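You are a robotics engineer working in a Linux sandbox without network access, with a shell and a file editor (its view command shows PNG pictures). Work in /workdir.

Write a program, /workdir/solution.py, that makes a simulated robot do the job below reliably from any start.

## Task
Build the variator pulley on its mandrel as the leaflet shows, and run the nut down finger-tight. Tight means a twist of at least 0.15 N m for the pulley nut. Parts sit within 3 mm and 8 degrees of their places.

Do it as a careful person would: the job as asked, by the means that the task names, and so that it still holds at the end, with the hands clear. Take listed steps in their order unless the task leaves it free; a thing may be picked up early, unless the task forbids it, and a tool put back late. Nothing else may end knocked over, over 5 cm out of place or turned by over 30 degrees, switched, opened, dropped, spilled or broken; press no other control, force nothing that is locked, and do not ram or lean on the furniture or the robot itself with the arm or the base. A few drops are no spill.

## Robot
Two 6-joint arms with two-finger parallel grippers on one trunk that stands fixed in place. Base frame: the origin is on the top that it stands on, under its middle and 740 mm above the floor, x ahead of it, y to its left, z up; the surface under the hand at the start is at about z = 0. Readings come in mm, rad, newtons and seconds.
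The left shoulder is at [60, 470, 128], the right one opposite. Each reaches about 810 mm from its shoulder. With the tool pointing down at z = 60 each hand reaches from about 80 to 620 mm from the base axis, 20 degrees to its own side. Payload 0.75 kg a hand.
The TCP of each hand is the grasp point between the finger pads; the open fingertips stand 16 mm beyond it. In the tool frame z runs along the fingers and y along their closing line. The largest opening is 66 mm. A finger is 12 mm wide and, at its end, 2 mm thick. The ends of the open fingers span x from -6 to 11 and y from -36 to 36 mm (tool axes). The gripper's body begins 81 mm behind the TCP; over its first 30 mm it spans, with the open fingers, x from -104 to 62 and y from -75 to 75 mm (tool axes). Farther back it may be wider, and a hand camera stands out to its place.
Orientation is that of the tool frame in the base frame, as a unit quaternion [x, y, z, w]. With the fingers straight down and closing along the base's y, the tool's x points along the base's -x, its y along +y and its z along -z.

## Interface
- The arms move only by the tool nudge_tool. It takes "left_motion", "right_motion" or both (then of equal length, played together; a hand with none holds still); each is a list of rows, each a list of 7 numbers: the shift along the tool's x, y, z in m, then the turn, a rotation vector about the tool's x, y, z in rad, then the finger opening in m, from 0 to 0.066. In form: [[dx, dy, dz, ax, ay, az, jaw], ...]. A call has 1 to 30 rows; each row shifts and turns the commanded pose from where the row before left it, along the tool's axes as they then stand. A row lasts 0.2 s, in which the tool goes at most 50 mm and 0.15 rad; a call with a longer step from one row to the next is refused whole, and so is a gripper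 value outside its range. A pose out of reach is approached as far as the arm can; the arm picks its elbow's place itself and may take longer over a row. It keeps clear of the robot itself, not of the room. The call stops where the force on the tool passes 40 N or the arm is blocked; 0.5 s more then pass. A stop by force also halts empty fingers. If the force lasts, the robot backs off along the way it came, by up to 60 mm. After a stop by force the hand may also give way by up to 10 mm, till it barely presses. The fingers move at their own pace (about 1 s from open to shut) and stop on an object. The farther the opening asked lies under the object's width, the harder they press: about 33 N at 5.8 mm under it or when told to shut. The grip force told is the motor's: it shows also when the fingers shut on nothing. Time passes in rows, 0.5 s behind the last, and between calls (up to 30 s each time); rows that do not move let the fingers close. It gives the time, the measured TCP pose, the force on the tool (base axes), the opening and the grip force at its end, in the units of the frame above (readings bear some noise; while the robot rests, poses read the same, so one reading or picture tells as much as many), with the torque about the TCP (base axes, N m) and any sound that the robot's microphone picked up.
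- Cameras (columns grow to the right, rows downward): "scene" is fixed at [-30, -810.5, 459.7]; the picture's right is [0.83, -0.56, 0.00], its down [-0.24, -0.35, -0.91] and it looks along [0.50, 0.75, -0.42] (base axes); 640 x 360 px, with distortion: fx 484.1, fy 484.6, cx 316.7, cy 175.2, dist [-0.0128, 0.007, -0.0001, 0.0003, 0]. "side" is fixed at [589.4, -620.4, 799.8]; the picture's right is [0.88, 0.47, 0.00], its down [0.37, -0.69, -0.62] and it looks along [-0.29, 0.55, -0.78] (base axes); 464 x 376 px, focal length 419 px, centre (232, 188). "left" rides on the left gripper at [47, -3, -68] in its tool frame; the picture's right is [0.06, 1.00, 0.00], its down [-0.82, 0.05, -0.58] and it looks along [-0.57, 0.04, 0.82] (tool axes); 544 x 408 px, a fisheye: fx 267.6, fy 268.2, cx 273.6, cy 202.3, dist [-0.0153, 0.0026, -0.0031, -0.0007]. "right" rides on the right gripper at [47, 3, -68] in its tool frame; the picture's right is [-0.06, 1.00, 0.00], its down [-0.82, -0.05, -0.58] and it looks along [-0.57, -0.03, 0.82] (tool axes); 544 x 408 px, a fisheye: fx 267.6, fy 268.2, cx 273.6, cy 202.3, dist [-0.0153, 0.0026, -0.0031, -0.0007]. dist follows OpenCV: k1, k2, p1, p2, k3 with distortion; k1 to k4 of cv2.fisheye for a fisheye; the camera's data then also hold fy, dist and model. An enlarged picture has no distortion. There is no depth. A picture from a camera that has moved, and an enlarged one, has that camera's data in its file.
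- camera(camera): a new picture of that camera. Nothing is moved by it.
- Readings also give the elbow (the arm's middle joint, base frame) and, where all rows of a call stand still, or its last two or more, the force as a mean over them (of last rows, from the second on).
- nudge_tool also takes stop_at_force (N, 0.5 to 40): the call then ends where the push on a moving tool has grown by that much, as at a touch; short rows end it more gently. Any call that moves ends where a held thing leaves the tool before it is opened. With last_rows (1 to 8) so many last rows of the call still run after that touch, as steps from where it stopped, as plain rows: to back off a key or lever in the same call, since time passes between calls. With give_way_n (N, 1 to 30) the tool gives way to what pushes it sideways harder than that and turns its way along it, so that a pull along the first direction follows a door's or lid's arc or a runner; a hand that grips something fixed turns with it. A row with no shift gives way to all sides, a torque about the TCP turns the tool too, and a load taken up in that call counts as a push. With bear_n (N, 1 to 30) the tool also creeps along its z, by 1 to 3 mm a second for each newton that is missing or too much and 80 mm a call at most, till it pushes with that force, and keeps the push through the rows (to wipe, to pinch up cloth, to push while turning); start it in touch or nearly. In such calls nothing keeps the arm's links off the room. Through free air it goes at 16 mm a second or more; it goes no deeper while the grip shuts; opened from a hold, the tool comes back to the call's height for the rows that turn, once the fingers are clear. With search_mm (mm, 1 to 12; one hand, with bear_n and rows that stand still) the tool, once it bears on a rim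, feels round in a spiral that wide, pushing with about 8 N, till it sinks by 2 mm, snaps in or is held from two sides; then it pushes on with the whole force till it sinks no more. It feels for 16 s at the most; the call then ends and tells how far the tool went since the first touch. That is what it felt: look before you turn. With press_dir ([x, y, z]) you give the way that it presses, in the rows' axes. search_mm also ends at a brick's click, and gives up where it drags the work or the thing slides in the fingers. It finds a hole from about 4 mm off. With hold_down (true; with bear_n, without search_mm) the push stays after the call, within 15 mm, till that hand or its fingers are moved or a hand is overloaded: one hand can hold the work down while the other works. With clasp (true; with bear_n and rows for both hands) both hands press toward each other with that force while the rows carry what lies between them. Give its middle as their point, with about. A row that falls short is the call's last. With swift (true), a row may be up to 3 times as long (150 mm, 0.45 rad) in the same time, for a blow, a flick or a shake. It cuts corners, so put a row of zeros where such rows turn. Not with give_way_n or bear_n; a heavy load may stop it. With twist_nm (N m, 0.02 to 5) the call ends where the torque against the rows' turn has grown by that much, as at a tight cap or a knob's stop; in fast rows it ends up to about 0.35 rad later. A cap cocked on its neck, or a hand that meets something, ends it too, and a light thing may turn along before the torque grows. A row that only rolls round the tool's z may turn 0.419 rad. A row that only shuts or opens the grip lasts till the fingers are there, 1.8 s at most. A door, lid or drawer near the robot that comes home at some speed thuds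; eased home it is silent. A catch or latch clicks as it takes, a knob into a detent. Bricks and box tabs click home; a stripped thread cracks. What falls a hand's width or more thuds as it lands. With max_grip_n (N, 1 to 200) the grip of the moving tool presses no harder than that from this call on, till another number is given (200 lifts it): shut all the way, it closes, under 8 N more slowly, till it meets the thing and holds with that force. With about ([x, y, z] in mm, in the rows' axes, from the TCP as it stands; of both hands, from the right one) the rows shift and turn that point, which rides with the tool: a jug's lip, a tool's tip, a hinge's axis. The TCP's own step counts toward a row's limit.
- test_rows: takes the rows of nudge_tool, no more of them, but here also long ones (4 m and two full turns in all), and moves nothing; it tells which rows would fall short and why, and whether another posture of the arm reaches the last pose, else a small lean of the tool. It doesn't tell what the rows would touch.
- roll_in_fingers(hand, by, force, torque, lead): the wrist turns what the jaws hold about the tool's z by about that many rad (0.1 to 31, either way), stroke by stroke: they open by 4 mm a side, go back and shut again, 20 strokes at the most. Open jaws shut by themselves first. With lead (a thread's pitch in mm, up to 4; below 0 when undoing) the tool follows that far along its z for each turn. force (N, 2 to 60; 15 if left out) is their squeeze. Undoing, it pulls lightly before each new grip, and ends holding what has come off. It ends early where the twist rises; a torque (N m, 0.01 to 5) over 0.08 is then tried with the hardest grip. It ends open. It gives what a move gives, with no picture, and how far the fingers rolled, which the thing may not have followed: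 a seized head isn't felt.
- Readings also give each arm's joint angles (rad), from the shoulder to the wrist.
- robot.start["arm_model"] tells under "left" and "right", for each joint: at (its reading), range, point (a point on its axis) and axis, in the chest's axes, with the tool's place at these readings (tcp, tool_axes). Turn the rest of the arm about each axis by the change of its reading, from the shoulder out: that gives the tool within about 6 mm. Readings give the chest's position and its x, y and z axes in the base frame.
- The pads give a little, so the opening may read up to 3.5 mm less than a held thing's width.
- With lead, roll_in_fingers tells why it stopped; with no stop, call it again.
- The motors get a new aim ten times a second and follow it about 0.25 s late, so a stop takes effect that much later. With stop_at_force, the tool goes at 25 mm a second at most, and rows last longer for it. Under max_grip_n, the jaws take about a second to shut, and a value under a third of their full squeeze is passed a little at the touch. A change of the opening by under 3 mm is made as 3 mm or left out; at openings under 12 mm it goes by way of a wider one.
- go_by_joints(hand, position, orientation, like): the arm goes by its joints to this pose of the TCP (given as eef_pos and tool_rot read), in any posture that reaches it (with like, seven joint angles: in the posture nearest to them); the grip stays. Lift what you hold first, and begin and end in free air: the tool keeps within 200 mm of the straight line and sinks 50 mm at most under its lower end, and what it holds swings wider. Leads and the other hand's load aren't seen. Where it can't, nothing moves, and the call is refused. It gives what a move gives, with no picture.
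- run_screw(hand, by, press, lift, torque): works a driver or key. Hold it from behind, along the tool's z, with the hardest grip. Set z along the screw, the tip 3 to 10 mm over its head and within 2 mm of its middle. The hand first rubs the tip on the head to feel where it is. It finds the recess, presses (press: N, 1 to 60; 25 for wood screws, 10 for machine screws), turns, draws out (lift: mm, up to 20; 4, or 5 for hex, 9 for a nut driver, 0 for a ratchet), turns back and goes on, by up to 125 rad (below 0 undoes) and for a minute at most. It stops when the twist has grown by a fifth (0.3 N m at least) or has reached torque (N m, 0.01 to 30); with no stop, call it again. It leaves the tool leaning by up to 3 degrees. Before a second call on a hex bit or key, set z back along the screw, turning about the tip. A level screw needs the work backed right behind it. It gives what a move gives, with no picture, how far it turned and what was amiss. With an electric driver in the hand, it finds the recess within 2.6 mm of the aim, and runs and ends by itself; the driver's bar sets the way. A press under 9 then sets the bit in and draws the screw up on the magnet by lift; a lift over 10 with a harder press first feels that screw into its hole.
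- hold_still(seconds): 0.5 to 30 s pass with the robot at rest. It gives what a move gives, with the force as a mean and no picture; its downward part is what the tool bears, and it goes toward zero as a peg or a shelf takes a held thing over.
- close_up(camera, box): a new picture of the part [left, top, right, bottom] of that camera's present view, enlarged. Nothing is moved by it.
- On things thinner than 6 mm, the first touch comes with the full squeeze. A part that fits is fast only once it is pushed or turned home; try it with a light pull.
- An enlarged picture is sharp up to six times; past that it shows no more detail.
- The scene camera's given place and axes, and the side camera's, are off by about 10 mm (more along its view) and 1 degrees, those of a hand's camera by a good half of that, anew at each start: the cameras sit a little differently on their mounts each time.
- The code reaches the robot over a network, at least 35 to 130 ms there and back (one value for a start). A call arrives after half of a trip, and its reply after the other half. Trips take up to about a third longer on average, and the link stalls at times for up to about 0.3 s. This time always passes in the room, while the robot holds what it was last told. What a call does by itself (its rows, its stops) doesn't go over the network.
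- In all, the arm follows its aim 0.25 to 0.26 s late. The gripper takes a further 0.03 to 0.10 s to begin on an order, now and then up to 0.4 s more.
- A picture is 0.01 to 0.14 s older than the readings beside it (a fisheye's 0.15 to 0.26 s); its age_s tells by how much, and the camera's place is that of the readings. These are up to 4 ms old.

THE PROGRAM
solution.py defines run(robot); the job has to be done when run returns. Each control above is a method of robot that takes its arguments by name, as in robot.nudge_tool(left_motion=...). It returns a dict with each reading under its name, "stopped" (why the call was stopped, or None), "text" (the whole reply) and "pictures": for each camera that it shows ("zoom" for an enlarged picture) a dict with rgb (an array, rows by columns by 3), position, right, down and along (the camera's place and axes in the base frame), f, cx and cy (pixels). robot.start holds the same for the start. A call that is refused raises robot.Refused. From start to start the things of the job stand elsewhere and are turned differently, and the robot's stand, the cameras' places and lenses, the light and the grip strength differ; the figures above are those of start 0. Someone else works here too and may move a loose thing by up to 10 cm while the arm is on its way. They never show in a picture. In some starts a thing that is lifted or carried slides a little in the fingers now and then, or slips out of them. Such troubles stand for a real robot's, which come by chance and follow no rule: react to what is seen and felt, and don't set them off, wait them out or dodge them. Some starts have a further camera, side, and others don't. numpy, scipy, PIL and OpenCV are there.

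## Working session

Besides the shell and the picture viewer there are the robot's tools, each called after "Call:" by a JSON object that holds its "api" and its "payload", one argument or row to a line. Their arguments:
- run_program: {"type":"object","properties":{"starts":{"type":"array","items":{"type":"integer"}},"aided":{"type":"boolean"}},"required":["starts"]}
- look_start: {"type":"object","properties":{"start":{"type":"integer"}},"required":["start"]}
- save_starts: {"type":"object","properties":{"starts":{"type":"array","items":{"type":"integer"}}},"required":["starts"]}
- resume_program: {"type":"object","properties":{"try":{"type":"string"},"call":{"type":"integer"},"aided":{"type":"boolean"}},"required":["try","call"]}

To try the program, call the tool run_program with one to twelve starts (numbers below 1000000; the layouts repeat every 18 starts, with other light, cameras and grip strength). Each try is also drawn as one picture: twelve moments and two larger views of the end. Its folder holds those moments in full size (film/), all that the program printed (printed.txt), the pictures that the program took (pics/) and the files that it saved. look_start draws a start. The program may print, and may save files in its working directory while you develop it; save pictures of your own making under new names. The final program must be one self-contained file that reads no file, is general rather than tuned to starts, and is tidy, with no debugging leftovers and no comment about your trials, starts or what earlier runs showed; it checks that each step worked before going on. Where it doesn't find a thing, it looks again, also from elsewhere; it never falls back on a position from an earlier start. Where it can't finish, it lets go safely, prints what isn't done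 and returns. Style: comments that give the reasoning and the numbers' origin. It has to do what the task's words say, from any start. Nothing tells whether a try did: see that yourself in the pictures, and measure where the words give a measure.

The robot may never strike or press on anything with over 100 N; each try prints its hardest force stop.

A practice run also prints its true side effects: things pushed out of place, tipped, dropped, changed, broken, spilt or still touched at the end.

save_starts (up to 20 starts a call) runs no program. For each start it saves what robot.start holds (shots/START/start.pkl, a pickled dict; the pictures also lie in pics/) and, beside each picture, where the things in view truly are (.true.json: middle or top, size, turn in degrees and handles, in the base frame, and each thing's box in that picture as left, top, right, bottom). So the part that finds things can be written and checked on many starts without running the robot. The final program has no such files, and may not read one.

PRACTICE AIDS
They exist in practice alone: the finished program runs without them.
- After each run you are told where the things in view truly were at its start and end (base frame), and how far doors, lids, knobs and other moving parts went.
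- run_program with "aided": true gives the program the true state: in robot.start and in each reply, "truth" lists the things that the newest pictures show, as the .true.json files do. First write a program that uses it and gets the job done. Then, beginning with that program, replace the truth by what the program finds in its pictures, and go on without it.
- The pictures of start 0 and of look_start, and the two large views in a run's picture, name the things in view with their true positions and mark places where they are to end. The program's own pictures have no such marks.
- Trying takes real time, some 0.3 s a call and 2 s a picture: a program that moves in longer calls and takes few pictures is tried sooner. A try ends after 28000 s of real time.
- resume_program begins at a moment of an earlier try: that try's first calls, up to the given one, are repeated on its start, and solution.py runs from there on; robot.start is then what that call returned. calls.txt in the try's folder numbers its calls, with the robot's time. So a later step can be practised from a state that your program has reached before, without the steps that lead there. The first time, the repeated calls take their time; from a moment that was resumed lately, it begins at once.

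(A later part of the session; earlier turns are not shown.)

View /workdir/v/a.png

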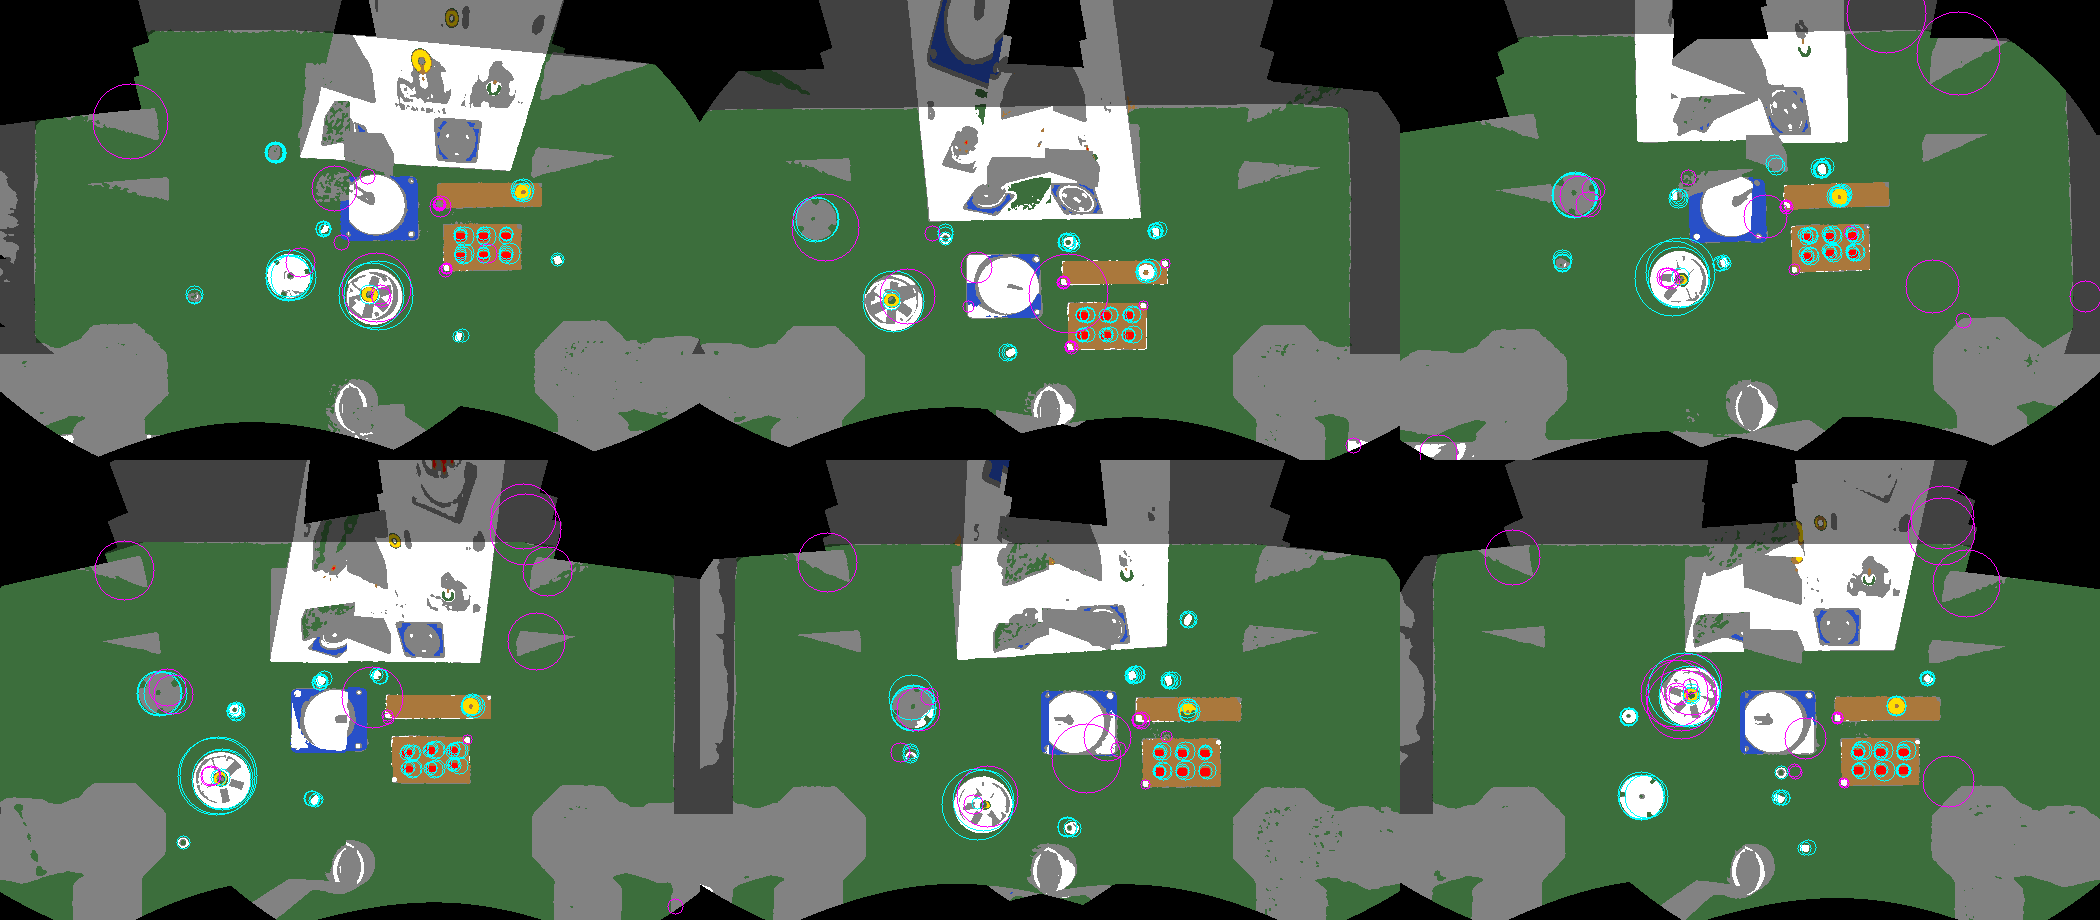

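```bash
cd /workdir && ls && wc -l src/*.py && cat src/a_geom.py src/b_view.py
```

```text
c1.py
c5.py
dev.py
e.py
g1.py
m2.py
m3.py
m4.py
m5.py
m6.py
mk.sh
mont.py
old
pics
runs
s1.py
s2.py
s3.py
s4.py
shots
solution.py
src
start0
t.py
tr.py
v
x1.py
  212 src/a_geom.py
  215 src/b_view.py
  237 src/c_parts.py
   84 src/d_kin.py
   86 src/e_arm.py
  109 src/f_room.py
  122 src/g_hand.py
   63 src/h_calibrate.py
  116 src/i_chart.py
 1244 total
import collections
import contextlib
import functools
import itertools
import math

import cv2
import numpy as np
from scipy import ndimage
from scipy.optimize import least_squares
from scipy.spatial.transform import Rotation

DEG = math.pi / 180
X, Y, Z = np.eye(3)
inv = np.linalg.inv


# --------------------------------------------------------------------------
# Poses are 4x4 matrices; lengths are in mm.
# --------------------------------------------------------------------------

def rot(vector):
    return cv2.Rodrigues(np.asarray(vector, float))[0]


def rotvec(matrix):
    m = matrix
    sine = np.array([m[2, 1] - m[1, 2], m[0, 2] - m[2, 0], m[1, 0] - m[0, 1]]) / 2
    cosine, size = (m[0, 0] + m[1, 1] + m[2, 2] - 1) / 2, math.sqrt(sine @ sine)
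    if cosine < -0.99:
        return Rotation.from_matrix(m[:3, :3]).as_rotvec()
    return sine * (math.atan2(size, cosine) / size if size > 1e-12 else 1.0)


def spin(axis, angles):
    """Rotation matrices round one axis by an angle or an array of them."""
    x, y, z = axis
    cross = np.array([[0, -z, y], [z, 0, -x], [-y, x, 0]])
    angles = np.asarray(angles)[..., None, None]
    return np.eye(3) + np.sin(angles) * cross + (1 - np.cos(angles)) * (cross @ cross)


def pose(position=(0, 0, 0), rotation=np.eye(3)):
    """A pose, or a stack of them if positions or rotations come as stacks."""
    out = np.zeros(np.broadcast_shapes(np.shape(position)[:-1], np.shape(rotation)[:-2]) + (4, 4))
    out[..., :3, :3], out[..., :3, 3], out[..., 3, 3] = rotation, position, 1
    return out


def turned(vector, about=(0, 0, 0)):
    """The pose that turns by a rotation vector round a point."""
    rotation = rot(vector)
    return pose(about - rotation @ about, rotation)


def upright(position, yaw=0.0):
    return pose(position, spin(Z, yaw))


def raised(p, height):
    return pose(Z * height) @ p


def apply(p, points):
    return np.asarray(points, float) @ p[:3, :3].T + p[:3, 3]


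def unit(v):
    v = np.asarray(v, float)
    return v / (np.linalg.norm(v, axis=-1, keepdims=True) + 1e-12)


def norm(v):
    return float(np.linalg.norm(v))


def wrap(angle, period=2 * math.pi):
    return (angle + period / 2) % period - period / 2


def heading(v):
    return math.atan2(v[1], v[0])


def polar(radius, angle, z=0.0):
    return np.array([radius * math.cos(angle), radius * math.sin(angle), z])


def angle_between(a, b):
    return math.acos(np.clip(unit(a) @ unit(b), -1, 1))


def swing(a, b):
    """Rotation vector of the shortest turn from direction a to direction b."""
    return unit(np.cross(a, b)) * angle_between(a, b)


def difference(a, b):
    """Shift and turn, in the outer axes, that lead from pose b to pose a."""
    return np.r_[a[:3, 3] - b[:3, 3], rotvec(a[:3, :3] @ b[:3, :3].T)]


def displaced(p, step):
    return pose(p[:3, 3] + step[:3], rot(step[3:]) @ p[:3, :3])


# --------------------------------------------------------------------------
# Shapes: triangles that hide things, and edges that show in a picture.
# --------------------------------------------------------------------------

NOTHING = np.zeros((0, 3, 3))


class Shape:
    def __init__(self):
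        self.triangles = NOTHING
        self.points = np.zeros((0, 3))
        self.tangents = np.zeros((0, 3))
        self.cylinders = []

    def line(self, a, b, step=1.0):
        a, b = np.asarray(a, float), np.asarray(b, float)
        count = max(1, round(norm(b - a) / step))
        share = (np.arange(count)[:, None] + 0.5) / count
        return self._edge(a + share * (b - a), np.tile(unit(b - a), (count, 1)))

    def outline(self, corners, step=1.0):
        for a, b in zip(corners, np.roll(corners, -1, axis=0)):
            self.line(a, b, step)
        return self

    def circle(self, radius, z, step=1.0, start=0.0, end=2 * math.pi):
        count = max(3, round((end - start) * radius / step))
        a = start + (end - start) * (np.arange(count) + 0.5) / count
        return self._edge(np.c_[radius * np.cos(a), radius * np.sin(a), np.full(count, z)],
                          np.c_[-np.sin(a), np.cos(a), np.zeros(count)])

    def flanks(self, radius, low, high, step=1.0):
        """The two outline edges of a cylinder round z; they depend on the view."""
        self.cylinders.append((radius, np.arange(low + step / 2, high, step)))
        return self

    def lathe(self, profile, sides=24):
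        """Surface of revolution round z through the (radius, z) points."""
        a = np.arange(sides) * 2 * math.pi / sides
        rings = [np.c_[r * np.cos(a), r * np.sin(a), np.full(sides, z)] for r, z in profile]
        for lower, upper in zip(rings, rings[1:]):
            self._band(lower, upper)
        return self

    def block(self, lower, upper):
        """Solid between two convex polygons with matching corners."""
        lower, upper = np.asarray(lower, float), np.asarray(upper, float)
        self._band(lower, upper)
        for cap in (lower, upper):
            self._faces([cap[[0, i, i + 1]] for i in range(1, len(cap) - 1)])
        return self

    def box(self, low, high):
        (x0, y0, z0), (x1, y1, z1) = low, high
        return self.block(rectangle(x0, x1, y0, y1, z0), rectangle(x0, x1, y0, y1, z1))

    def add(self, other, placement):
        self._faces(apply(placement, other.triangles))
        return self._edge(apply(placement, other.points), other.tangents @ placement[:3, :3].T)

    def samples(self, eye):
        """Edge points and their directions for an eye given in the shape's own frame."""
        points, tangents = [self.points], [self.tangents]
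        reach = math.hypot(eye[0], eye[1])
        for radius, heights in self.cylinders:
            if reach > 1.5 * radius:
                for side in (-1, 1):
                    foot = polar(radius, heading(eye) + side * math.acos(radius / reach))
                    points.append(foot + heights[:, None] * Z)
                    tangents.append(np.tile(Z, (len(heights), 1)))
        return np.vstack(points), np.vstack(tangents)

    def _edge(self, points, tangents):
        self.points = np.vstack([self.points, points])
        self.tangents = np.vstack([self.tangents, tangents])
        return self

    def _faces(self, triangles):
        self.triangles = np.concatenate([self.triangles, np.reshape(triangles, (-1, 3, 3))])

    def _band(self, lower, upper):
        lower_next, upper_next = np.roll(lower, -1, axis=0), np.roll(upper, -1, axis=0)
        self._faces(np.stack([lower, lower_next, upper_next], axis=1))
        self._faces(np.stack([lower, upper_next, upper], axis=1))


def rectangle(x0, x1, y0, y1, z):
    return np.array([[x0, y0, z], [x1, y0, z], [x1, y1, z], [x0, y1, z]], float)


def hexagon(radius, z):
    return np.array([polar(radius, i * 60 * DEG, z) for i in range(6)])


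def first_hit(eye, rays, triangles):
    """Distance along each unit ray to the nearest triangle (inf where there is none)."""
    if not len(triangles) or not len(rays):
        return np.full(len(rays), np.inf)
    a, b, c = np.moveaxis(triangles - eye, 1, 0)
    walls = [np.cross(a, b), np.cross(b, c), np.cross(c, a)]
    volume = np.einsum('ij,ij->i', a, walls[1])
    u, v, w = (np.float32(rays) @ np.float32(wall.T * np.sign(volume)) for wall in walls)
    ray, face = np.nonzero((u > 0) & (v > 0) & (w > 0))
    out = np.full(len(rays), np.inf)
    np.minimum.at(out, ray, np.abs(volume[face]) / (u[ray, face] + v[ray, face] + w[ray, face]))
    return out


# --------------------------------------------------------------------------
# Pictures, and fitting a shape's edges to them.
# --------------------------------------------------------------------------

EDGE_FLOOR = 0.16   # colour step (root of 8-bit values, over 2 px) that stands out of the grain


class Lens:
    """Projection of one picture, in the camera's own frame."""

    def __init__(self, picture):
        self.focal = np.array([picture['f'], picture.get('fy', picture['f'])], float)
        self.centre = np.array([picture['cx'], picture['cy']], float) - 0.5
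        self.model, self.dist = picture.get('model'), picture.get('dist')
        self.size = np.array(picture['rgb'].shape[1::-1])

    def _radius(self, angle):
        """Distance from the picture's centre, in focal lengths, of a ray so far off the axis."""
        if self.model == 'fisheye':
            return angle * np.polyval([*self.dist[::-1], 1], angle ** 2)
        r = np.tan(np.minimum(angle, 1.5))
        return r * np.polyval([self.dist[1], self.dist[0], 1], r ** 2) if self.model else r

    def pixels(self, points):
        side = np.linalg.norm(points[..., :2], axis=-1, keepdims=True) + 1e-9
        radius = self._radius(np.arctan2(side, points[..., 2:]))
        return points[..., :2] / side * radius * self.focal + self.centre

    def rays(self, pixels):
        flat = (pixels - self.centre) / self.focal
        angles = np.linspace(0, 1.4, 1400)
        angle = np.interp(np.linalg.norm(flat, axis=-1, keepdims=True), self._radius(angles), angles)
        return np.concatenate([unit(flat) * np.sin(angle), np.cos(angle)], axis=-1)

    def shows(self, pixels, margin=2):
        inside = np.all((pixels >= margin) & (pixels <= self.size - 1 - margin), axis=-1)
        if self.model == 'fisheye':  # the image circle ends 1.07 focal lengths out
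            inside &= np.linalg.norm((pixels - self.centre) / self.focal, axis=-1) < 1.03
        return inside


def stated_pose(picture):
    u, _, vt = np.linalg.svd(np.column_stack([picture[k] for k in ('right', 'down', 'along')]))
    return pose(picture['position'], u @ vt)


def lookup(image, pixels):
    """Bilinear values of an image at an (n, m, 2) array of pixel places."""
    return cv2.remap(image, np.float32(pixels), None, cv2.INTER_LINEAR, borderMode=cv2.BORDER_REPLICATE)


class View:
    """A picture with its lens and the camera's pose."""

    def __init__(self, picture, camera):
        self.lens, self.camera, self.rgb = Lens(picture), camera, picture['rgb']
        # The square root evens out contrast between lit and shaded places.
        self.tone = cv2.GaussianBlur(np.sqrt(np.float32(self.rgb) + 4), (0, 0), 0.8)
        self.blockers, self.maps = NOTHING, {}

    @property
    def eye(self):
        return self.camera[:3, 3]

    def pixels(self, points):
        return self.lens.pixels(apply(inv(self.camera), points))

    def rays(self, pixels):
        return self.lens.rays(np.asarray(pixels, float)) @ self.camera[:3, :3].T

    def on_level(self, pixels, z):
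        rays = self.rays(pixels)
        return self.eye + rays * (z - self.eye[2]) / np.minimum(rays[..., 2:], -1e-3)

    def scale(self, point):
        """Pixels per mm at a point, across the line of sight."""
        across = unit(np.cross(point - self.eye, self.camera[:3, 1]))
        return norm(self.pixels(point + across) - self.pixels(point))

    def sees(self, points, triangles, slack=0.7):
        """Which points lie in the picture with nothing in front of them."""
        seen = self.lens.shows(self.pixels(points))
        offsets = points[seen] - self.eye
        hit = first_hit(self.eye, unit(offsets), np.concatenate([triangles, self.blockers]))
        seen[seen] = hit > np.linalg.norm(offsets, axis=1) - slack
        return seen

    def edge_samples(self, shape, placement, hiding=NOTHING, most=1500):
        """The shape's visible edge points and their directions."""
        points, tangents = shape.samples(apply(inv(placement), self.eye))
        chosen = slice(None, None, math.ceil(len(points) / most))
        points, tangents = apply(placement, points[chosen]), tangents[chosen] @ placement[:3, :3].T
        seen = self.sees(points, np.concatenate([apply(placement, shape.triangles), hiding]))
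        seen &= np.abs(np.sum(unit(points - self.eye) * tangents, axis=1)) < 0.985
        return points[seen], tangents[seen]

    def edge_normals(self, points, tangents):
        """Pixel places of edge points, and the unit normals of the edges there."""
        pixels = self.pixels(points)
        along = unit(self.pixels(points + 0.1 * tangents) - pixels)
        return pixels, np.stack([-along[..., 1], along[..., 0]], axis=-1)

    def find_edges(self, pixels, normals, reach, keep=3):
        """Offsets along each normal of the strongest colour steps, and their strengths."""
        step = max(0.5, reach / 24)
        count = math.ceil(reach / step) + 3
        offsets = np.arange(-count, count + 1) * step
        along = np.c_[normals[:, 1], -normals[:, 0]][:, None]
        line = pixels[:, None] + normals[:, None] * offsets[:, None]
        profile = sum(lookup(self.tone, line + along * shift) for shift in (-3, -1.5, 0, 1.5, 3)) / 5
        lag = max(1, round(1 / step))
        slope = np.linalg.norm(profile[:, 2 * lag:] - profile[:, :-2 * lag], axis=2)
        before, here, after = slope[:, :-2], slope[:, 1:-1], slope[:, 2:]
        peaks = np.where((here > before) & (here >= after) & (here > EDGE_FLOOR), here, 0)
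        place = offsets[lag + 1:-lag - 1] + step * 0.5 * (after - before) / np.maximum(2 * here - before - after, 1e-6)
        best = np.argsort(-peaks, axis=1)[:, :keep]
        return np.take_along_axis(place, best, 1), np.take_along_axis(peaks, best, 1)

    def edge_maps(self, shrink):
        """For each of eight directions, how clear an edge lies near each place of the shrunk picture."""
        if shrink not in self.maps:
            small = cv2.resize(self.tone, None, fx=1 / shrink, fy=1 / shrink, interpolation=cv2.INTER_AREA)
            gx, gy = (cv2.Sobel(small, -1, a, 1 - a) / 4 for a in (1, 0))
            maps = []
            for angle in np.arange(8) * math.pi / 8:
                c, s = math.cos(angle), math.sin(angle)
                clear = np.linalg.norm(c * gx + s * gy, axis=2) - 1.5 * np.linalg.norm(s * gx - c * gy, axis=2)
                clear = cv2.dilate(np.maximum(clear - EDGE_FLOOR, 0), np.ones((3, 3)))
                maps.append(clear / (clear + 4 * EDGE_FLOOR))
            self.maps[shrink] = np.array(maps)
        return self.maps[shrink]

    def slide(self, shape, placement, reach, hiding=NOTHING, shrink=2):
        """Shift a shape across the view, by up to reach mm, to where its edges agree best."""
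        points, tangents = self.edge_samples(shape, placement, hiding, most=240)
        if len(points) < 12:
            return 0.0, placement
        pixels, normals = self.edge_normals(points, tangents)
        middle = points.mean(axis=0)
        r = math.ceil(reach * self.scale(middle) / shrink)
        maps = np.pad(self.edge_maps(shrink), ((0, 0), (r, r + 1), (r, r + 1)))
        kinds = np.round(np.arctan2(normals[:, 1], normals[:, 0]) * 8 / math.pi).astype(int) % 8
        score = sum(maps[kind, v:v + 2 * r + 1, u:u + 2 * r + 1]
                    for kind, (u, v) in zip(kinds, np.int32((pixels + 0.5) / shrink)))
        score = cv2.GaussianBlur(score / len(points), (0, 0), 0.8)
        shift = shrink * (np.array(np.unravel_index(score.argmax(), score.shape))[::-1] - r)
        moved = self.eye + self.rays(self.pixels(middle) + shift) * norm(middle - self.eye)
        return float(score.max()), pose(moved - middle) @ placement


def edge_weights(misfit, strength, spread):
    """How much each candidate edge counts, given how far it lies from the model's edge."""
    like = np.minimum(strength / (4 * EDGE_FLOOR), 1) * np.exp(-0.5 * (misfit / spread) ** 2)
    return like / (like.sum(axis=1, keepdims=True) + 0.15)


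Fit = collections.namedtuple('Fit', 'pose match support')
# A shape in a picture, the triangles that hide it, and its pose on the body that is being fitted.
Sight = collections.namedtuple('Sight', 'view shape hiding offset', defaults=(NOTHING, np.eye(4)))


def fit_edges(sights, start, spread, frame=None, expected=None, reaches=(8, 5, 3, 2)):
    """Move a pose till the shape's edges lie on the pictures' edges.

    spread: how far the pose may be from the expected one, in mm along and degrees round
    the axes of frame (by default the base's axes through the shape's origin).
    match is the share of the visible edges that were found. support weighs the edges found
    against those missed, so that of two poses that both match, the one that explains more wins.
    """
    expected = start if expected is None else expected
    frame = pose(start[:3, 3]) if frame is None else frame
    prior = np.diag(1 / (np.array(spread) * [1, 1, 1, DEG, DEG, DEG]) ** 2)
    current = start
    for reach in reaches:
        found = []
        for view, shape, hiding, offset in sights:
            points, tangents = view.edge_samples(shape, current @ offset, hiding)
            if len(points) >= 12:
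                pixels, normals = view.edge_normals(points, tangents)
                across = unit(np.cross(tangents, points - view.eye))
                gain = np.sum((view.pixels(points + 0.1 * across) - pixels) * normals, axis=1) / 0.1
                slope = across * gain[:, None] @ frame[:3, :3]
                # Neighbouring samples share their errors: the shape is good to about 0.06 mm, an edge
                # to half a pixel, and a picture is worth some forty independent samples.
                trust = min(1, 40 / len(points)) / (0.5 ** 2 + (0.06 * gain) ** 2)
                found.append((np.c_[slope, np.cross(apply(inv(frame), points), slope)], trust,
                              *view.find_edges(pixels, normals, reach)))
        if not found:
            return Fit(start, 0.0, 0.0)
        jacobian, trust, offsets, strengths = (np.concatenate(column) for column in zip(*found))
        so_far = difference(inv(frame) @ current @ inv(expected) @ frame, np.eye(4))
        step = np.zeros(6)
        for share in (2, 2, 3, 3, 4, 4):
            weights = edge_weights(offsets - (jacobian @ step)[:, None], strengths, max(reach / share, 0.8))
            information = jacobian.T @ (jacobian * (trust * weights.sum(axis=1))[:, None])
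            step = np.linalg.solve(information + prior,
                                   jacobian.T @ (trust * np.sum(weights * offsets, axis=1)) - prior @ so_far)
        current = frame @ pose(step[:3], rot(step[3:])) @ inv(frame) @ current
    found = weights.sum(axis=1)
    return Fit(current, float(found.mean()), float(np.sum(found - 0.4)))


def best_fits(view, kind, guesses, spread, reach, hiding=NOTHING, keep=3, frame=None):
    """Fits from the most promising of several guesses, each up to reach mm off; the best comes first."""
    # Shrunk to a radius of some 35 px, a shape may be 5 degrees or a twentieth of its size off.
    shrink = int(np.clip(round(kind.radius * view.scale(apply(guesses[0], kind.middle)) / 35), 2, 6))
    slid = [view.slide(kind.shape, guess, reach, hiding, shrink) + (guess,) for guess in guesses]
    fits = []
    for _, start, guess in sorted(slid, key=lambda s: -s[0])[:keep]:
        fits.append(fit_edges([Sight(view, kind.shape, hiding)], start, spread,
                              pose(apply(start, kind.middle)) if frame is None else frame, guess,
                              reaches=(4 * shrink, 3 * shrink, 2 * shrink, 4, 3, 2)))
    return sorted(fits, key=lambda fit: -fit.support)
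```

```bash
cd /workdir && cat src/c_parts.py src/d_kin.py
```

```text
# --------------------------------------------------------------------------
# The things, as measured from enlarged pictures. A part has z along its axis
# (or up, as it is built in) and its origin at the middle of its foot.
# --------------------------------------------------------------------------

SEAT_Z = 44.4          # top of the fixed face's cone, on which the bush stands
TIP_Z = 101.9          # end of the mandrel's thread
BUSH_HEIGHT = 33.0
PLATE_HEIGHT = 10.6
WASHER_HEIGHT = 3.0
RIB_TOP = 38.0         # above the sliding face's foot, like its rim
TIP = pose((3.3, 0, 16), rot(Y * 4.05 * DEG))   # middle of the fingers' ends, and their lean, in the tool


def post_shape():
    """The round part of the mandrel: the fixed face, the shaft and its thread."""
    shape = Shape().lathe([(0, 29.3), (56, 29.3), (56, 32.2), (40, 36.2), (6.85, SEAT_Z)], 32)
    shape.lathe([(6.85, SEAT_Z), (6.85, 86.6), (5.95, 87.6), (5.95, 100.4), (4.9, TIP_Z), (0, TIP_Z)], 16)
    shape.circle(56, 32.2, 2.5).circle(56, 29.3, 5).circle(6.85, SEAT_Z).circle(4.9, TIP_Z, 0.6)
    return shape.flanks(6.85, 46, 86).flanks(5.95, 89, 100, 0.7)


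def mandrel_shape():
    """The whole mandrel. Its blue base has edges only, because parts may stand on it."""
    shape = post_shape()
    bolt = Shape().block(hexagon(4.2, 10), hexagon(4.2, 13.5)).outline(hexagon(4.2, 13.5), 1.4)
    for sx, sy in itertools.product((-1, 1), repeat=2):
        shape.add(bolt, upright((sx * 53, sy * 63, 0), 90 * DEG))
    for side in (-1, 1):
        shape.line((side * 64.6, -62, 9.3), (side * 64.6, 62, 9.3), 3)
        shape.line((-52, side * 74.8, 9.3), (52, side * 74.8, 9.3), 3)
    return shape


def bush_shape():
    h = BUSH_HEIGHT
    shape = Shape().lathe([(7.05, 0), (9.2, 0), (10, 0.9), (10, h - 0.9), (9.2, h), (7.05, h), (7.05, 0)])
    for rim, end in ((0.9, 0), (h - 0.9, h)):
        shape.circle(10, rim, 0.7).circle(9.2, end, 0.7).circle(7.05, end, 0.5)
    return shape.flanks(10, 1, h - 1, 0.5)


def face_shape():
    """The sliding face, with a rib on x and the roller channels at 30, 90, ... degrees."""
    shape = Shape().lathe([(14, 0), (56, 10), (56, 12.6), (48, 12.6), (48, RIB_TOP), (44.6, RIB_TOP),
                           (44.6, 18.2), (17.6, 12)], 36)
    shape.lathe([(17.6, 12), (17.6, 24.2), (14, 24.2), (14, 31.2), (11.2, 31.2), (10.16, 30.2), (10.16, 0), (14, 0)])
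    shape.circle(56, 12.6, 3).circle(48, RIB_TOP, 2).circle(44.6, RIB_TOP, 2)
    shape.circle(14, 31.2).circle(11.2, 31.2).circle(17.6, 24.2, 2).circle(14, 24.2, 2)

    def wedge(channel, z):
        half = (43.3 - 2 * channel) * math.tan(30 * DEG)
        return np.array([(2 * channel, 0, z), (43.3, -half, z), (43.3, half, z)])

    wall = Shape().block(wedge(7.62, 12), wedge(7.62, 21.2)).block(wedge(8.62, 21.2), wedge(8.62, 22.2))
    point, left, right = wedge(8.62, 22.2)
    wall.line(point, left, 1.5).line(point, right, 1.5)
    rib = Shape().box((36.4, -2, 22.2), (44.6, 2, 36.1))
    rib.block(rectangle(36.4, 44.6, -2, 2, 36.1), rectangle(36.4, 44.6, -1.07, 1.07, RIB_TOP))
    rib.line((36.4, -1.07, RIB_TOP), (36.4, 1.07, RIB_TOP), 0.4)
    for side in (-1, 1):
        rib.line((36.4, side * 2, 36.1), (44.6, side * 2, 36.1), 0.7)
        rib.line((36.4, side * 1.07, RIB_TOP), (44.6, side * 1.07, RIB_TOP), 0.7)
        rib.line((36.4, side * 2, 22.2), (36.4, side * 2, 36.1), 0.7)
    for i in range(6):
        shape.add(wall, turned(Z * i * 60 * DEG))
    for i in range(3):
        shape.add(rib, turned(Z * i * 120 * DEG))
    return shape


def plate_shape():
    """The ramp plate, with a notch on x."""
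    radius, thick, half, bottom = 43.7, 2.5, 5.73, 31.2
    gap, mouth = math.asin(half / radius), math.sqrt(radius ** 2 - half ** 2)
    sector = np.array([polar(radius, a) for a in np.linspace(gap, 120 * DEG - gap, 10)]
                      + [polar(9, 90 * DEG - 9.5 * DEG), polar(9, 30 * DEG + 9.5 * DEG)])
    third = Shape().block(sector, sector + Z * thick).box((7.15, -half, 0), (bottom, half, thick))
    third.circle(radius, thick, 1.5, gap, 120 * DEG - gap).circle(radius, 0, 3, gap, 120 * DEG - gap)
    for z in (0, thick):
        third.line((bottom, -half, z), (bottom, half, z), 0.7)
        for side in (-1, 1):
            third.line((bottom, side * half, z), (mouth, side * half, z), 0.7)
    pad = Shape().box((17.5, -5.1, thick), (38.7, 5.1, 3.9)).outline(rectangle(17.5, 38.7, -5.1, 5.1, 3.9), 3)
    shape = Shape().lathe([(12, 0), (12, PLATE_HEIGHT), (7.15, PLATE_HEIGHT), (7.15, 0)])
    for i in range(3):
        shape.add(third, turned(Z * i * 120 * DEG))
    for i in range(6):
        shape.add(pad, turned(Z * (30 + i * 60) * DEG))
    return shape.circle(12, PLATE_HEIGHT, 0.7).circle(7.15, PLATE_HEIGHT, 0.5).circle(12, thick)


def roller_shape():
    """A roller, with its origin in its middle."""
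    shape = Shape().lathe([(0, -7), (8.2, -7), (9, -6.2), (9, 6.2), (8.2, 7), (0, 7)], 20).flanks(9, -6, 6, 0.35)
    for end in (-1, 1):
        shape.circle(9, end * 6.2, 0.7).circle(8.2, end * 7, 0.7).circle(6.6, end * 7.1).circle(3, end * 7.1)
    return shape


def guide_shape():
    """A slide guide: a head 11 x 16 on two legs, with the slot for the rib open toward x."""
    shape = Shape().box((-5.5, -8, 13), (5.5, 8, 20)).box((-5.5, -8, 10), (-1.5, 8, 13))
    shape.box((-5.5, -5.1, 1.9), (-1.5, 5.1, 10)).box((-5.5, -4.1, 0), (-1.5, 4.1, 1.9))
    shape.outline(rectangle(-5.5, 5.5, -8, 8, 20), 0.5)
    edges = [((-5.5, -4.1, 0), (-5.5, 4.1, 0)), ((-1.5, -8, 20), (-1.5, 8, 20))]     # a seam shows on its top
    for s in (-1, 1):
        shape.box((-1.5, s * 2.28, 10), (5.5, s * 8, 13)).box((-1.5, s * 2.28, 1.9), (5.5, s * 5.1, 10))
        edges += [((-5.5, s * 8, 10), (5.5, s * 8, 10)), ((-5.5, s * 4.1, 0), (5.5, s * 4.1, 0)),
                  ((5.5, s * 2.28, 1.9), (5.5, s * 2.28, 13)), ((5.5, s * 2.28, 13), (5.5, 0, 13))]
        for x in (-5.5, 5.5):
            edges += [((x, s * 8, 10), (x, s * 8, 20)), ((x, s * 8, 10), (x, s * 5.1, 10)),
                      ((x, s * 5.1, 10), (x, s * 5.1, 1.9)), ((x, s * 5.1, 1.9), (x, s * 4.1, 0))]
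    for a, b in edges:
        shape.line(a, b, 0.5)
    return shape


def washer_shape():
    h = WASHER_HEIGHT
    shape = Shape().lathe([(6.13, 0), (15, 0), (15, h), (6.13, h), (6.13, 0)])
    for z in (0, h):
        shape.circle(15, z, 0.6).circle(6.13, z, 0.6)
    return shape


def nut_shape():
    """The flange nut, with corners on x and flats 19 mm apart across y."""
    shape = Shape().lathe([(6.14, 14), (6.14, 0), (12.5, 0), (12.5, 2.1), (9.5, 2.1)])
    shape.block(hexagon(10.95, 2.1), hexagon(10.95, 13.9)).outline(hexagon(10.6, 14), 0.5)
    for corner in hexagon(10.95, 0):
        shape.line(corner + Z * 2.1, corner + Z * 13.5, 0.7)
    shape.outline(hexagon(10.95, 2.1)).circle(12.5, 2.1, 0.7).circle(12.5, 0, 0.7)
    return shape.circle(6.14, 14, 0.5).circle(6.14, 0, 0.5)


def leaflet_shape():
    """The leaflet: an A3 sheet that leans back on a prop, with its origin in the middle of its foot."""
    shape = Shape()
    for low in np.arange(0, 1, 0.04):
        shape.block(rectangle(145 * low + 0.5, 193, -211, 211, 267 * low),
                    rectangle(145 * (low + 0.04) + 0.5, 193, -211, 211, 267 * (low + 0.04)))
    return shape.outline(np.array([(0, -211, 0), (0, 211, 0), (145, 211, 267), (145, -211, 267)]), 6)


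def finger_ring(opening, side, back):
    """Corners of a finger's cross-section so far behind its end. The pads part a little toward the hand."""
    half, inner = 5.05 + 0.28 * back, opening / 2 - 0.14 + 0.1 * back
    return apply(TIP, rectangle(-half, half, side * inner, side * (inner + 1.6 + 0.354 * back), -back))


def fingers_shape(opening):
    shape = Shape()
    for side in (-1, 1):
        end, middle = finger_ring(opening, side, 0), finger_ring(opening, side, 45)
        shape.block(end, finger_ring(opening, side, 70)).outline(end, 0.4)
        for a, b in zip(end, middle):
            shape.line(a, b)
        window = finger_ring(opening, side, 17.7)[:2].mean(axis=0)   # point of the opening in the pad
        for share in (0.285, 0.715):
            shape.line(window, middle[0] + (middle[1] - middle[0]) * share)
    return shape


def grips(point, width, tilts, closings=(Y,), along=TIP[0, 3], deeper=0.0):
    """Tool poses in a part's frame, each with the width that it holds.

    The fingers come from the part's top, tilted by so many degrees round the closing line.
    Their ends meet the point (or go a little deeper) at that place along the tool's x.
    """
    turns = [spin(closing, tilt * DEG) @ np.column_stack([np.cross(closing, -Z), closing, -Z])
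             for closing in closings for tilt in tilts]
    return [(pose(point, turn) @ pose((-along, 0, deeper - TIP[2, 3])), width) for turn in turns]


class Kind:
    """What is known of one sort of part.

    rests: the directions in the part that can point up when it lies still; the first is as built in.
    order: in how many turns round its z it looks the same (0 if it is round).
    ends: whether it is the same with its ends swapped.
    slack: how much higher than planned the fingers may come to rest and still get hold of it.
    """

    def __init__(self, name, count, shape, rests, order, holds=(), ends=False, slack=2.0):
        self.name, self.count, self.shape, self.order, self.ends, self.slack = name, count, shape, order, ends, slack
        self.rests = unit(rests)
        self.grips, self.widths = np.array([g for g, _ in holds]), np.array([w for _, w in holds])
        self.corners = np.unique(shape.triangles.reshape(-1, 3).round(2), axis=0)
        self.middle = Z * (self.corners[:, 2].min() + self.corners[:, 2].max()) / 2
        self.radius = float(np.linalg.norm(self.corners - self.middle, axis=1).max())
        self.symmetries = upright((0, 0, 0), np.linspace(0, 2 * math.pi, order or 24, endpoint=False))
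        if ends:
            self.symmetries = np.concatenate([self.symmetries, self.symmetries @ turned(Y * math.pi, self.middle)])

    def resting(self, up, place, step):
        """The unlike poses, step apart in yaw, with that direction up and the middle over a place on the ground."""
        if abs(up[2]) > 0.999:
            period = 2 * math.pi / self.order if self.order else step
        else:
            period = math.pi if self.ends and not up[2] else 2 * math.pi
        tipped = rot(swing(up, Z)) if up[2] > -0.999 else rot(Y * math.pi)
        height = -((self.corners - self.middle) @ tipped[2]).min()
        turns = spin(Z, np.arange(0, period - 1e-6, step)) @ tipped
        return pose(place + Z * height - turns @ self.middle, turns)

    def mismatch(self, a, b):
        """How far apart two poses of such a part are, in mm at its middle and in rad."""
        shift = norm(apply(a, self.middle) - apply(b, self.middle))
        if self.order:
            return shift, min(norm(difference(a @ same, b)[3:]) for same in self.symmetries)
        angle = angle_between(a[:3, 2], b[:3, 2])
        return shift, min(angle, math.pi - angle) if self.ends else angle


ROUND_HUB = [polar(1, i * 15 * DEG) for i in range(8)]     # a third of a turn is all that differs
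ALL_ROUND = range(-180, 180, 10)
# The fingers' ends go where they stay 2 mm or more above whatever the part stands on or in.
BUSH = Kind('steel bush', 1, bush_shape(), [Z, X], 0, grips(Z * 22, 20, range(-56, 57, 7)), ends=True)
FACE = Kind('sliding face', 1, face_shape(), [Z], 3, grips(Z * 26, 28, range(-30, 31, 6), ROUND_HUB))
ROLLER = Kind('roller', 6, roller_shape(), [X, Z], 0, ends=True,
              holds=[(pose(X * 2.5, np.column_stack([-Y, Z, -X])) @ pose(-TIP[:3, 3]), 14)]
              + grips(0 * Z, 18, range(-90, 91, 10), deeper=2))
PLATE = Kind('ramp plate', 1, plate_shape(), [Z], 3, grips(Z * 5.8, 24, range(-30, 31, 6), ROUND_HUB))
GUIDE = Kind('slide guide', 3, guide_shape(), [Z, X, -X, (0, 1, 0.36), (0, -1, 0.36), -Z], 1,
             grips(Z * 14.5, 16, ALL_ROUND, (Y, -Y)) + grips(Z * 14.5, 11, ALL_ROUND, (X, -X)))
WASHER = Kind('washer', 1, washer_shape(), [Z, (0.18, 0, 1)], 0, grips(-Z, 30, range(-20, 21, 8)), ends=True, slack=5.5)
# The nut is held on the roll axis, so that it can be turned. Corners and flange serve to set it upright.
NUT = Kind('nut', 1, nut_shape(), [Z, (0, 1, -0.21), -Z], 6,
           grips(Z * 6, 19, (0, -4, 4, -8, 8, *range(-45, 46, 15)), along=0) + grips(Z * 8, 21.9, range(-60, 61, 10), (X,))
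           + grips(Z * 1, 25, range(120, 241, 10), (X,), deeper=2))
KINDS = [BUSH, FACE, ROLLER, PLATE, GUIDE, WASHER, NUT]     # in the leaflet's order
MANDREL = Kind('mandrel', 1, mandrel_shape(), [Z], 2)
LEAFLET = Kind('leaflet', 1, leaflet_shape(), [Z], 1)
POST = post_shape()


# --------------------------------------------------------------------------
# The arm's geometry: a two-link arm on a turntable, with a ball wrist.
# --------------------------------------------------------------------------

BASE, SHOULDER, ELBOW, FOREARM, WRIST, ROLL = range(6)
MOVING = [0, 1, 3, 4, 5, 6]               # the readings list seven joints; the third is fixed
LEAST_BEND = 0.36   # rad; a straighter elbow's friction reads as a force near the robot's 40 N stop
BASE_LIMIT = 1.338  # rad; turned farther, the robot finds that the arm would meet its body
LIMIT_MARGIN = np.array([0.012, 0.1, 0.1, 0.2, 0.1, 0.2])


class Chain:
    """Kinematics of one arm. Angles count the same way for both; the left one's readings are mirrored."""

    def __init__(self, start, side):
        model = start['arm_model'][side]
        points = np.array(model['point'])[MOVING]
        mirror = np.sign(model['axis'][0][2])
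        self.signs = np.array([mirror, 1, 1, mirror, 1, mirror])
        self.limits = np.array(model['range'])[MOVING]
        self.limits[BASE] = -BASE_LIMIT, BASE_LIMIT
        self.offsets = np.zeros(6)      # true joint angles less their readings
        self.shoulder = points[SHOULDER] + start['chest position']
        base, shoulder = (np.array(model['at'])[MOVING] * self.signs)[:2]
        self.upper = (spin(Z, base) @ spin(Y, shoulder)).T @ (points[ELBOW] - points[SHOULDER]) * (1, 0, 1)
        self.straight = math.atan2(self.upper[0], self.upper[2])    # the elbow's angle when it is straight
        self.lower = norm(points[WRIST] - points[ELBOW])
        self.hand = norm(model['tcp'] - points[WRIST])

    def links(self, q):
        """The tool's pose, and a point on each joint's axis and that axis."""
        table = spin(Z, q[BASE])
        elbow = self.shoulder + table @ spin(Y, q[SHOULDER]) @ self.upper
        forearm = table @ spin(Y, q[SHOULDER] + q[ELBOW]) @ spin(Z, q[FOREARM])
        wrist = elbow + self.lower * forearm[:, 2]
        tool = forearm @ spin(Y, q[WRIST]) @ spin(Z, q[ROLL])
        return (pose(wrist + self.hand * tool[:, 2], tool),
                np.array([self.shoulder, self.shoulder, elbow, wrist, wrist, wrist]),
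                np.array([Z, table[:, 1], table[:, 1], forearm[:, 2], forearm[:, 1], tool[:, 2]]))

    def forward(self, q):
        return self.links(q)[0]

    def jacobian(self, q):
        tool, points, axes = self.links(q)
        return tool, np.vstack([np.cross(axes, tool[:3, 3] - points).T, axes.T])

    def inverse(self, tools):
        """Joint angles with the elbow up, for a pose or a stack of them; nan where out of reach."""
        x, y, z = np.moveaxis(tools[..., :3, 3] - self.hand * tools[..., :3, 2] - self.shoulder, -1, 0)
        upper = norm(self.upper)
        cosine = (x * x + y * y + z * z - upper ** 2 - self.lower ** 2) / (2 * upper * self.lower)
        base, bend = np.arctan2(y, x), np.arccos(np.where(abs(cosine) <= 1, cosine, np.nan))
        shoulder = (np.arctan2(np.hypot(x, y), z) - self.straight
                    - np.arctan2(self.lower * np.sin(bend), upper + self.lower * np.cos(bend)))
        elbow = bend + self.straight
        m = spin(Y, -shoulder - elbow) @ spin(Z, -base) @ tools[..., :3, :3]
        return np.stack([base, shoulder, elbow, np.arctan2(m[..., 1, 2], m[..., 0, 2]),
                         np.arccos(np.clip(m[..., 2, 2], -1, 1)), np.arctan2(m[..., 2, 1], -m[..., 2, 0])], axis=-1)

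    def reaching(self, tool):
        """Joint angles that put the TCP there, leaning the tool outward if the arm is too short otherwise."""
        upper = norm(self.upper)
        longest = math.sqrt(upper ** 2 + self.lower ** 2 + 2 * upper * self.lower * math.cos(LEAST_BEND))
        out = tool[:3, 3] - self.shoulder
        cosine = (out @ out + self.hand ** 2 - longest ** 2) / (2 * norm(out) * self.hand)
        lean = angle_between(tool[:3, 2], out) - math.acos(np.clip(cosine, -1, 1))
        if lean > 0:
            tool = turned(unit(np.cross(tool[:3, 2], out)) * lean, tool[:3, 3]) @ tool
        return self.inverse(tool)

    def allows(self, q, margins=1):
        read, room = q - self.offsets, margins * LIMIT_MARGIN
        return np.all((read > self.limits[:, 0] + room) & (read < self.limits[:, 1] - room), axis=-1)

    def strain(self, tools):
        """How awkward poses are: 0 for an easy one with the fingers straight down, inf if out of reach."""
        q = self.inverse(tools)
        bend = q[..., ELBOW] - self.straight
        lean = np.arccos(np.clip(-tools[..., 2, 2], -1, 1))
        strain = (lean / (30 * DEG)) ** 2 + (np.maximum(0.9 - bend, 0) / 0.3) ** 2 + (q[..., ROLL] / 3) ** 4
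        return np.where(self.allows(q, 2.2) & (bend > LEAST_BEND + 0.08), strain, np.inf)
```

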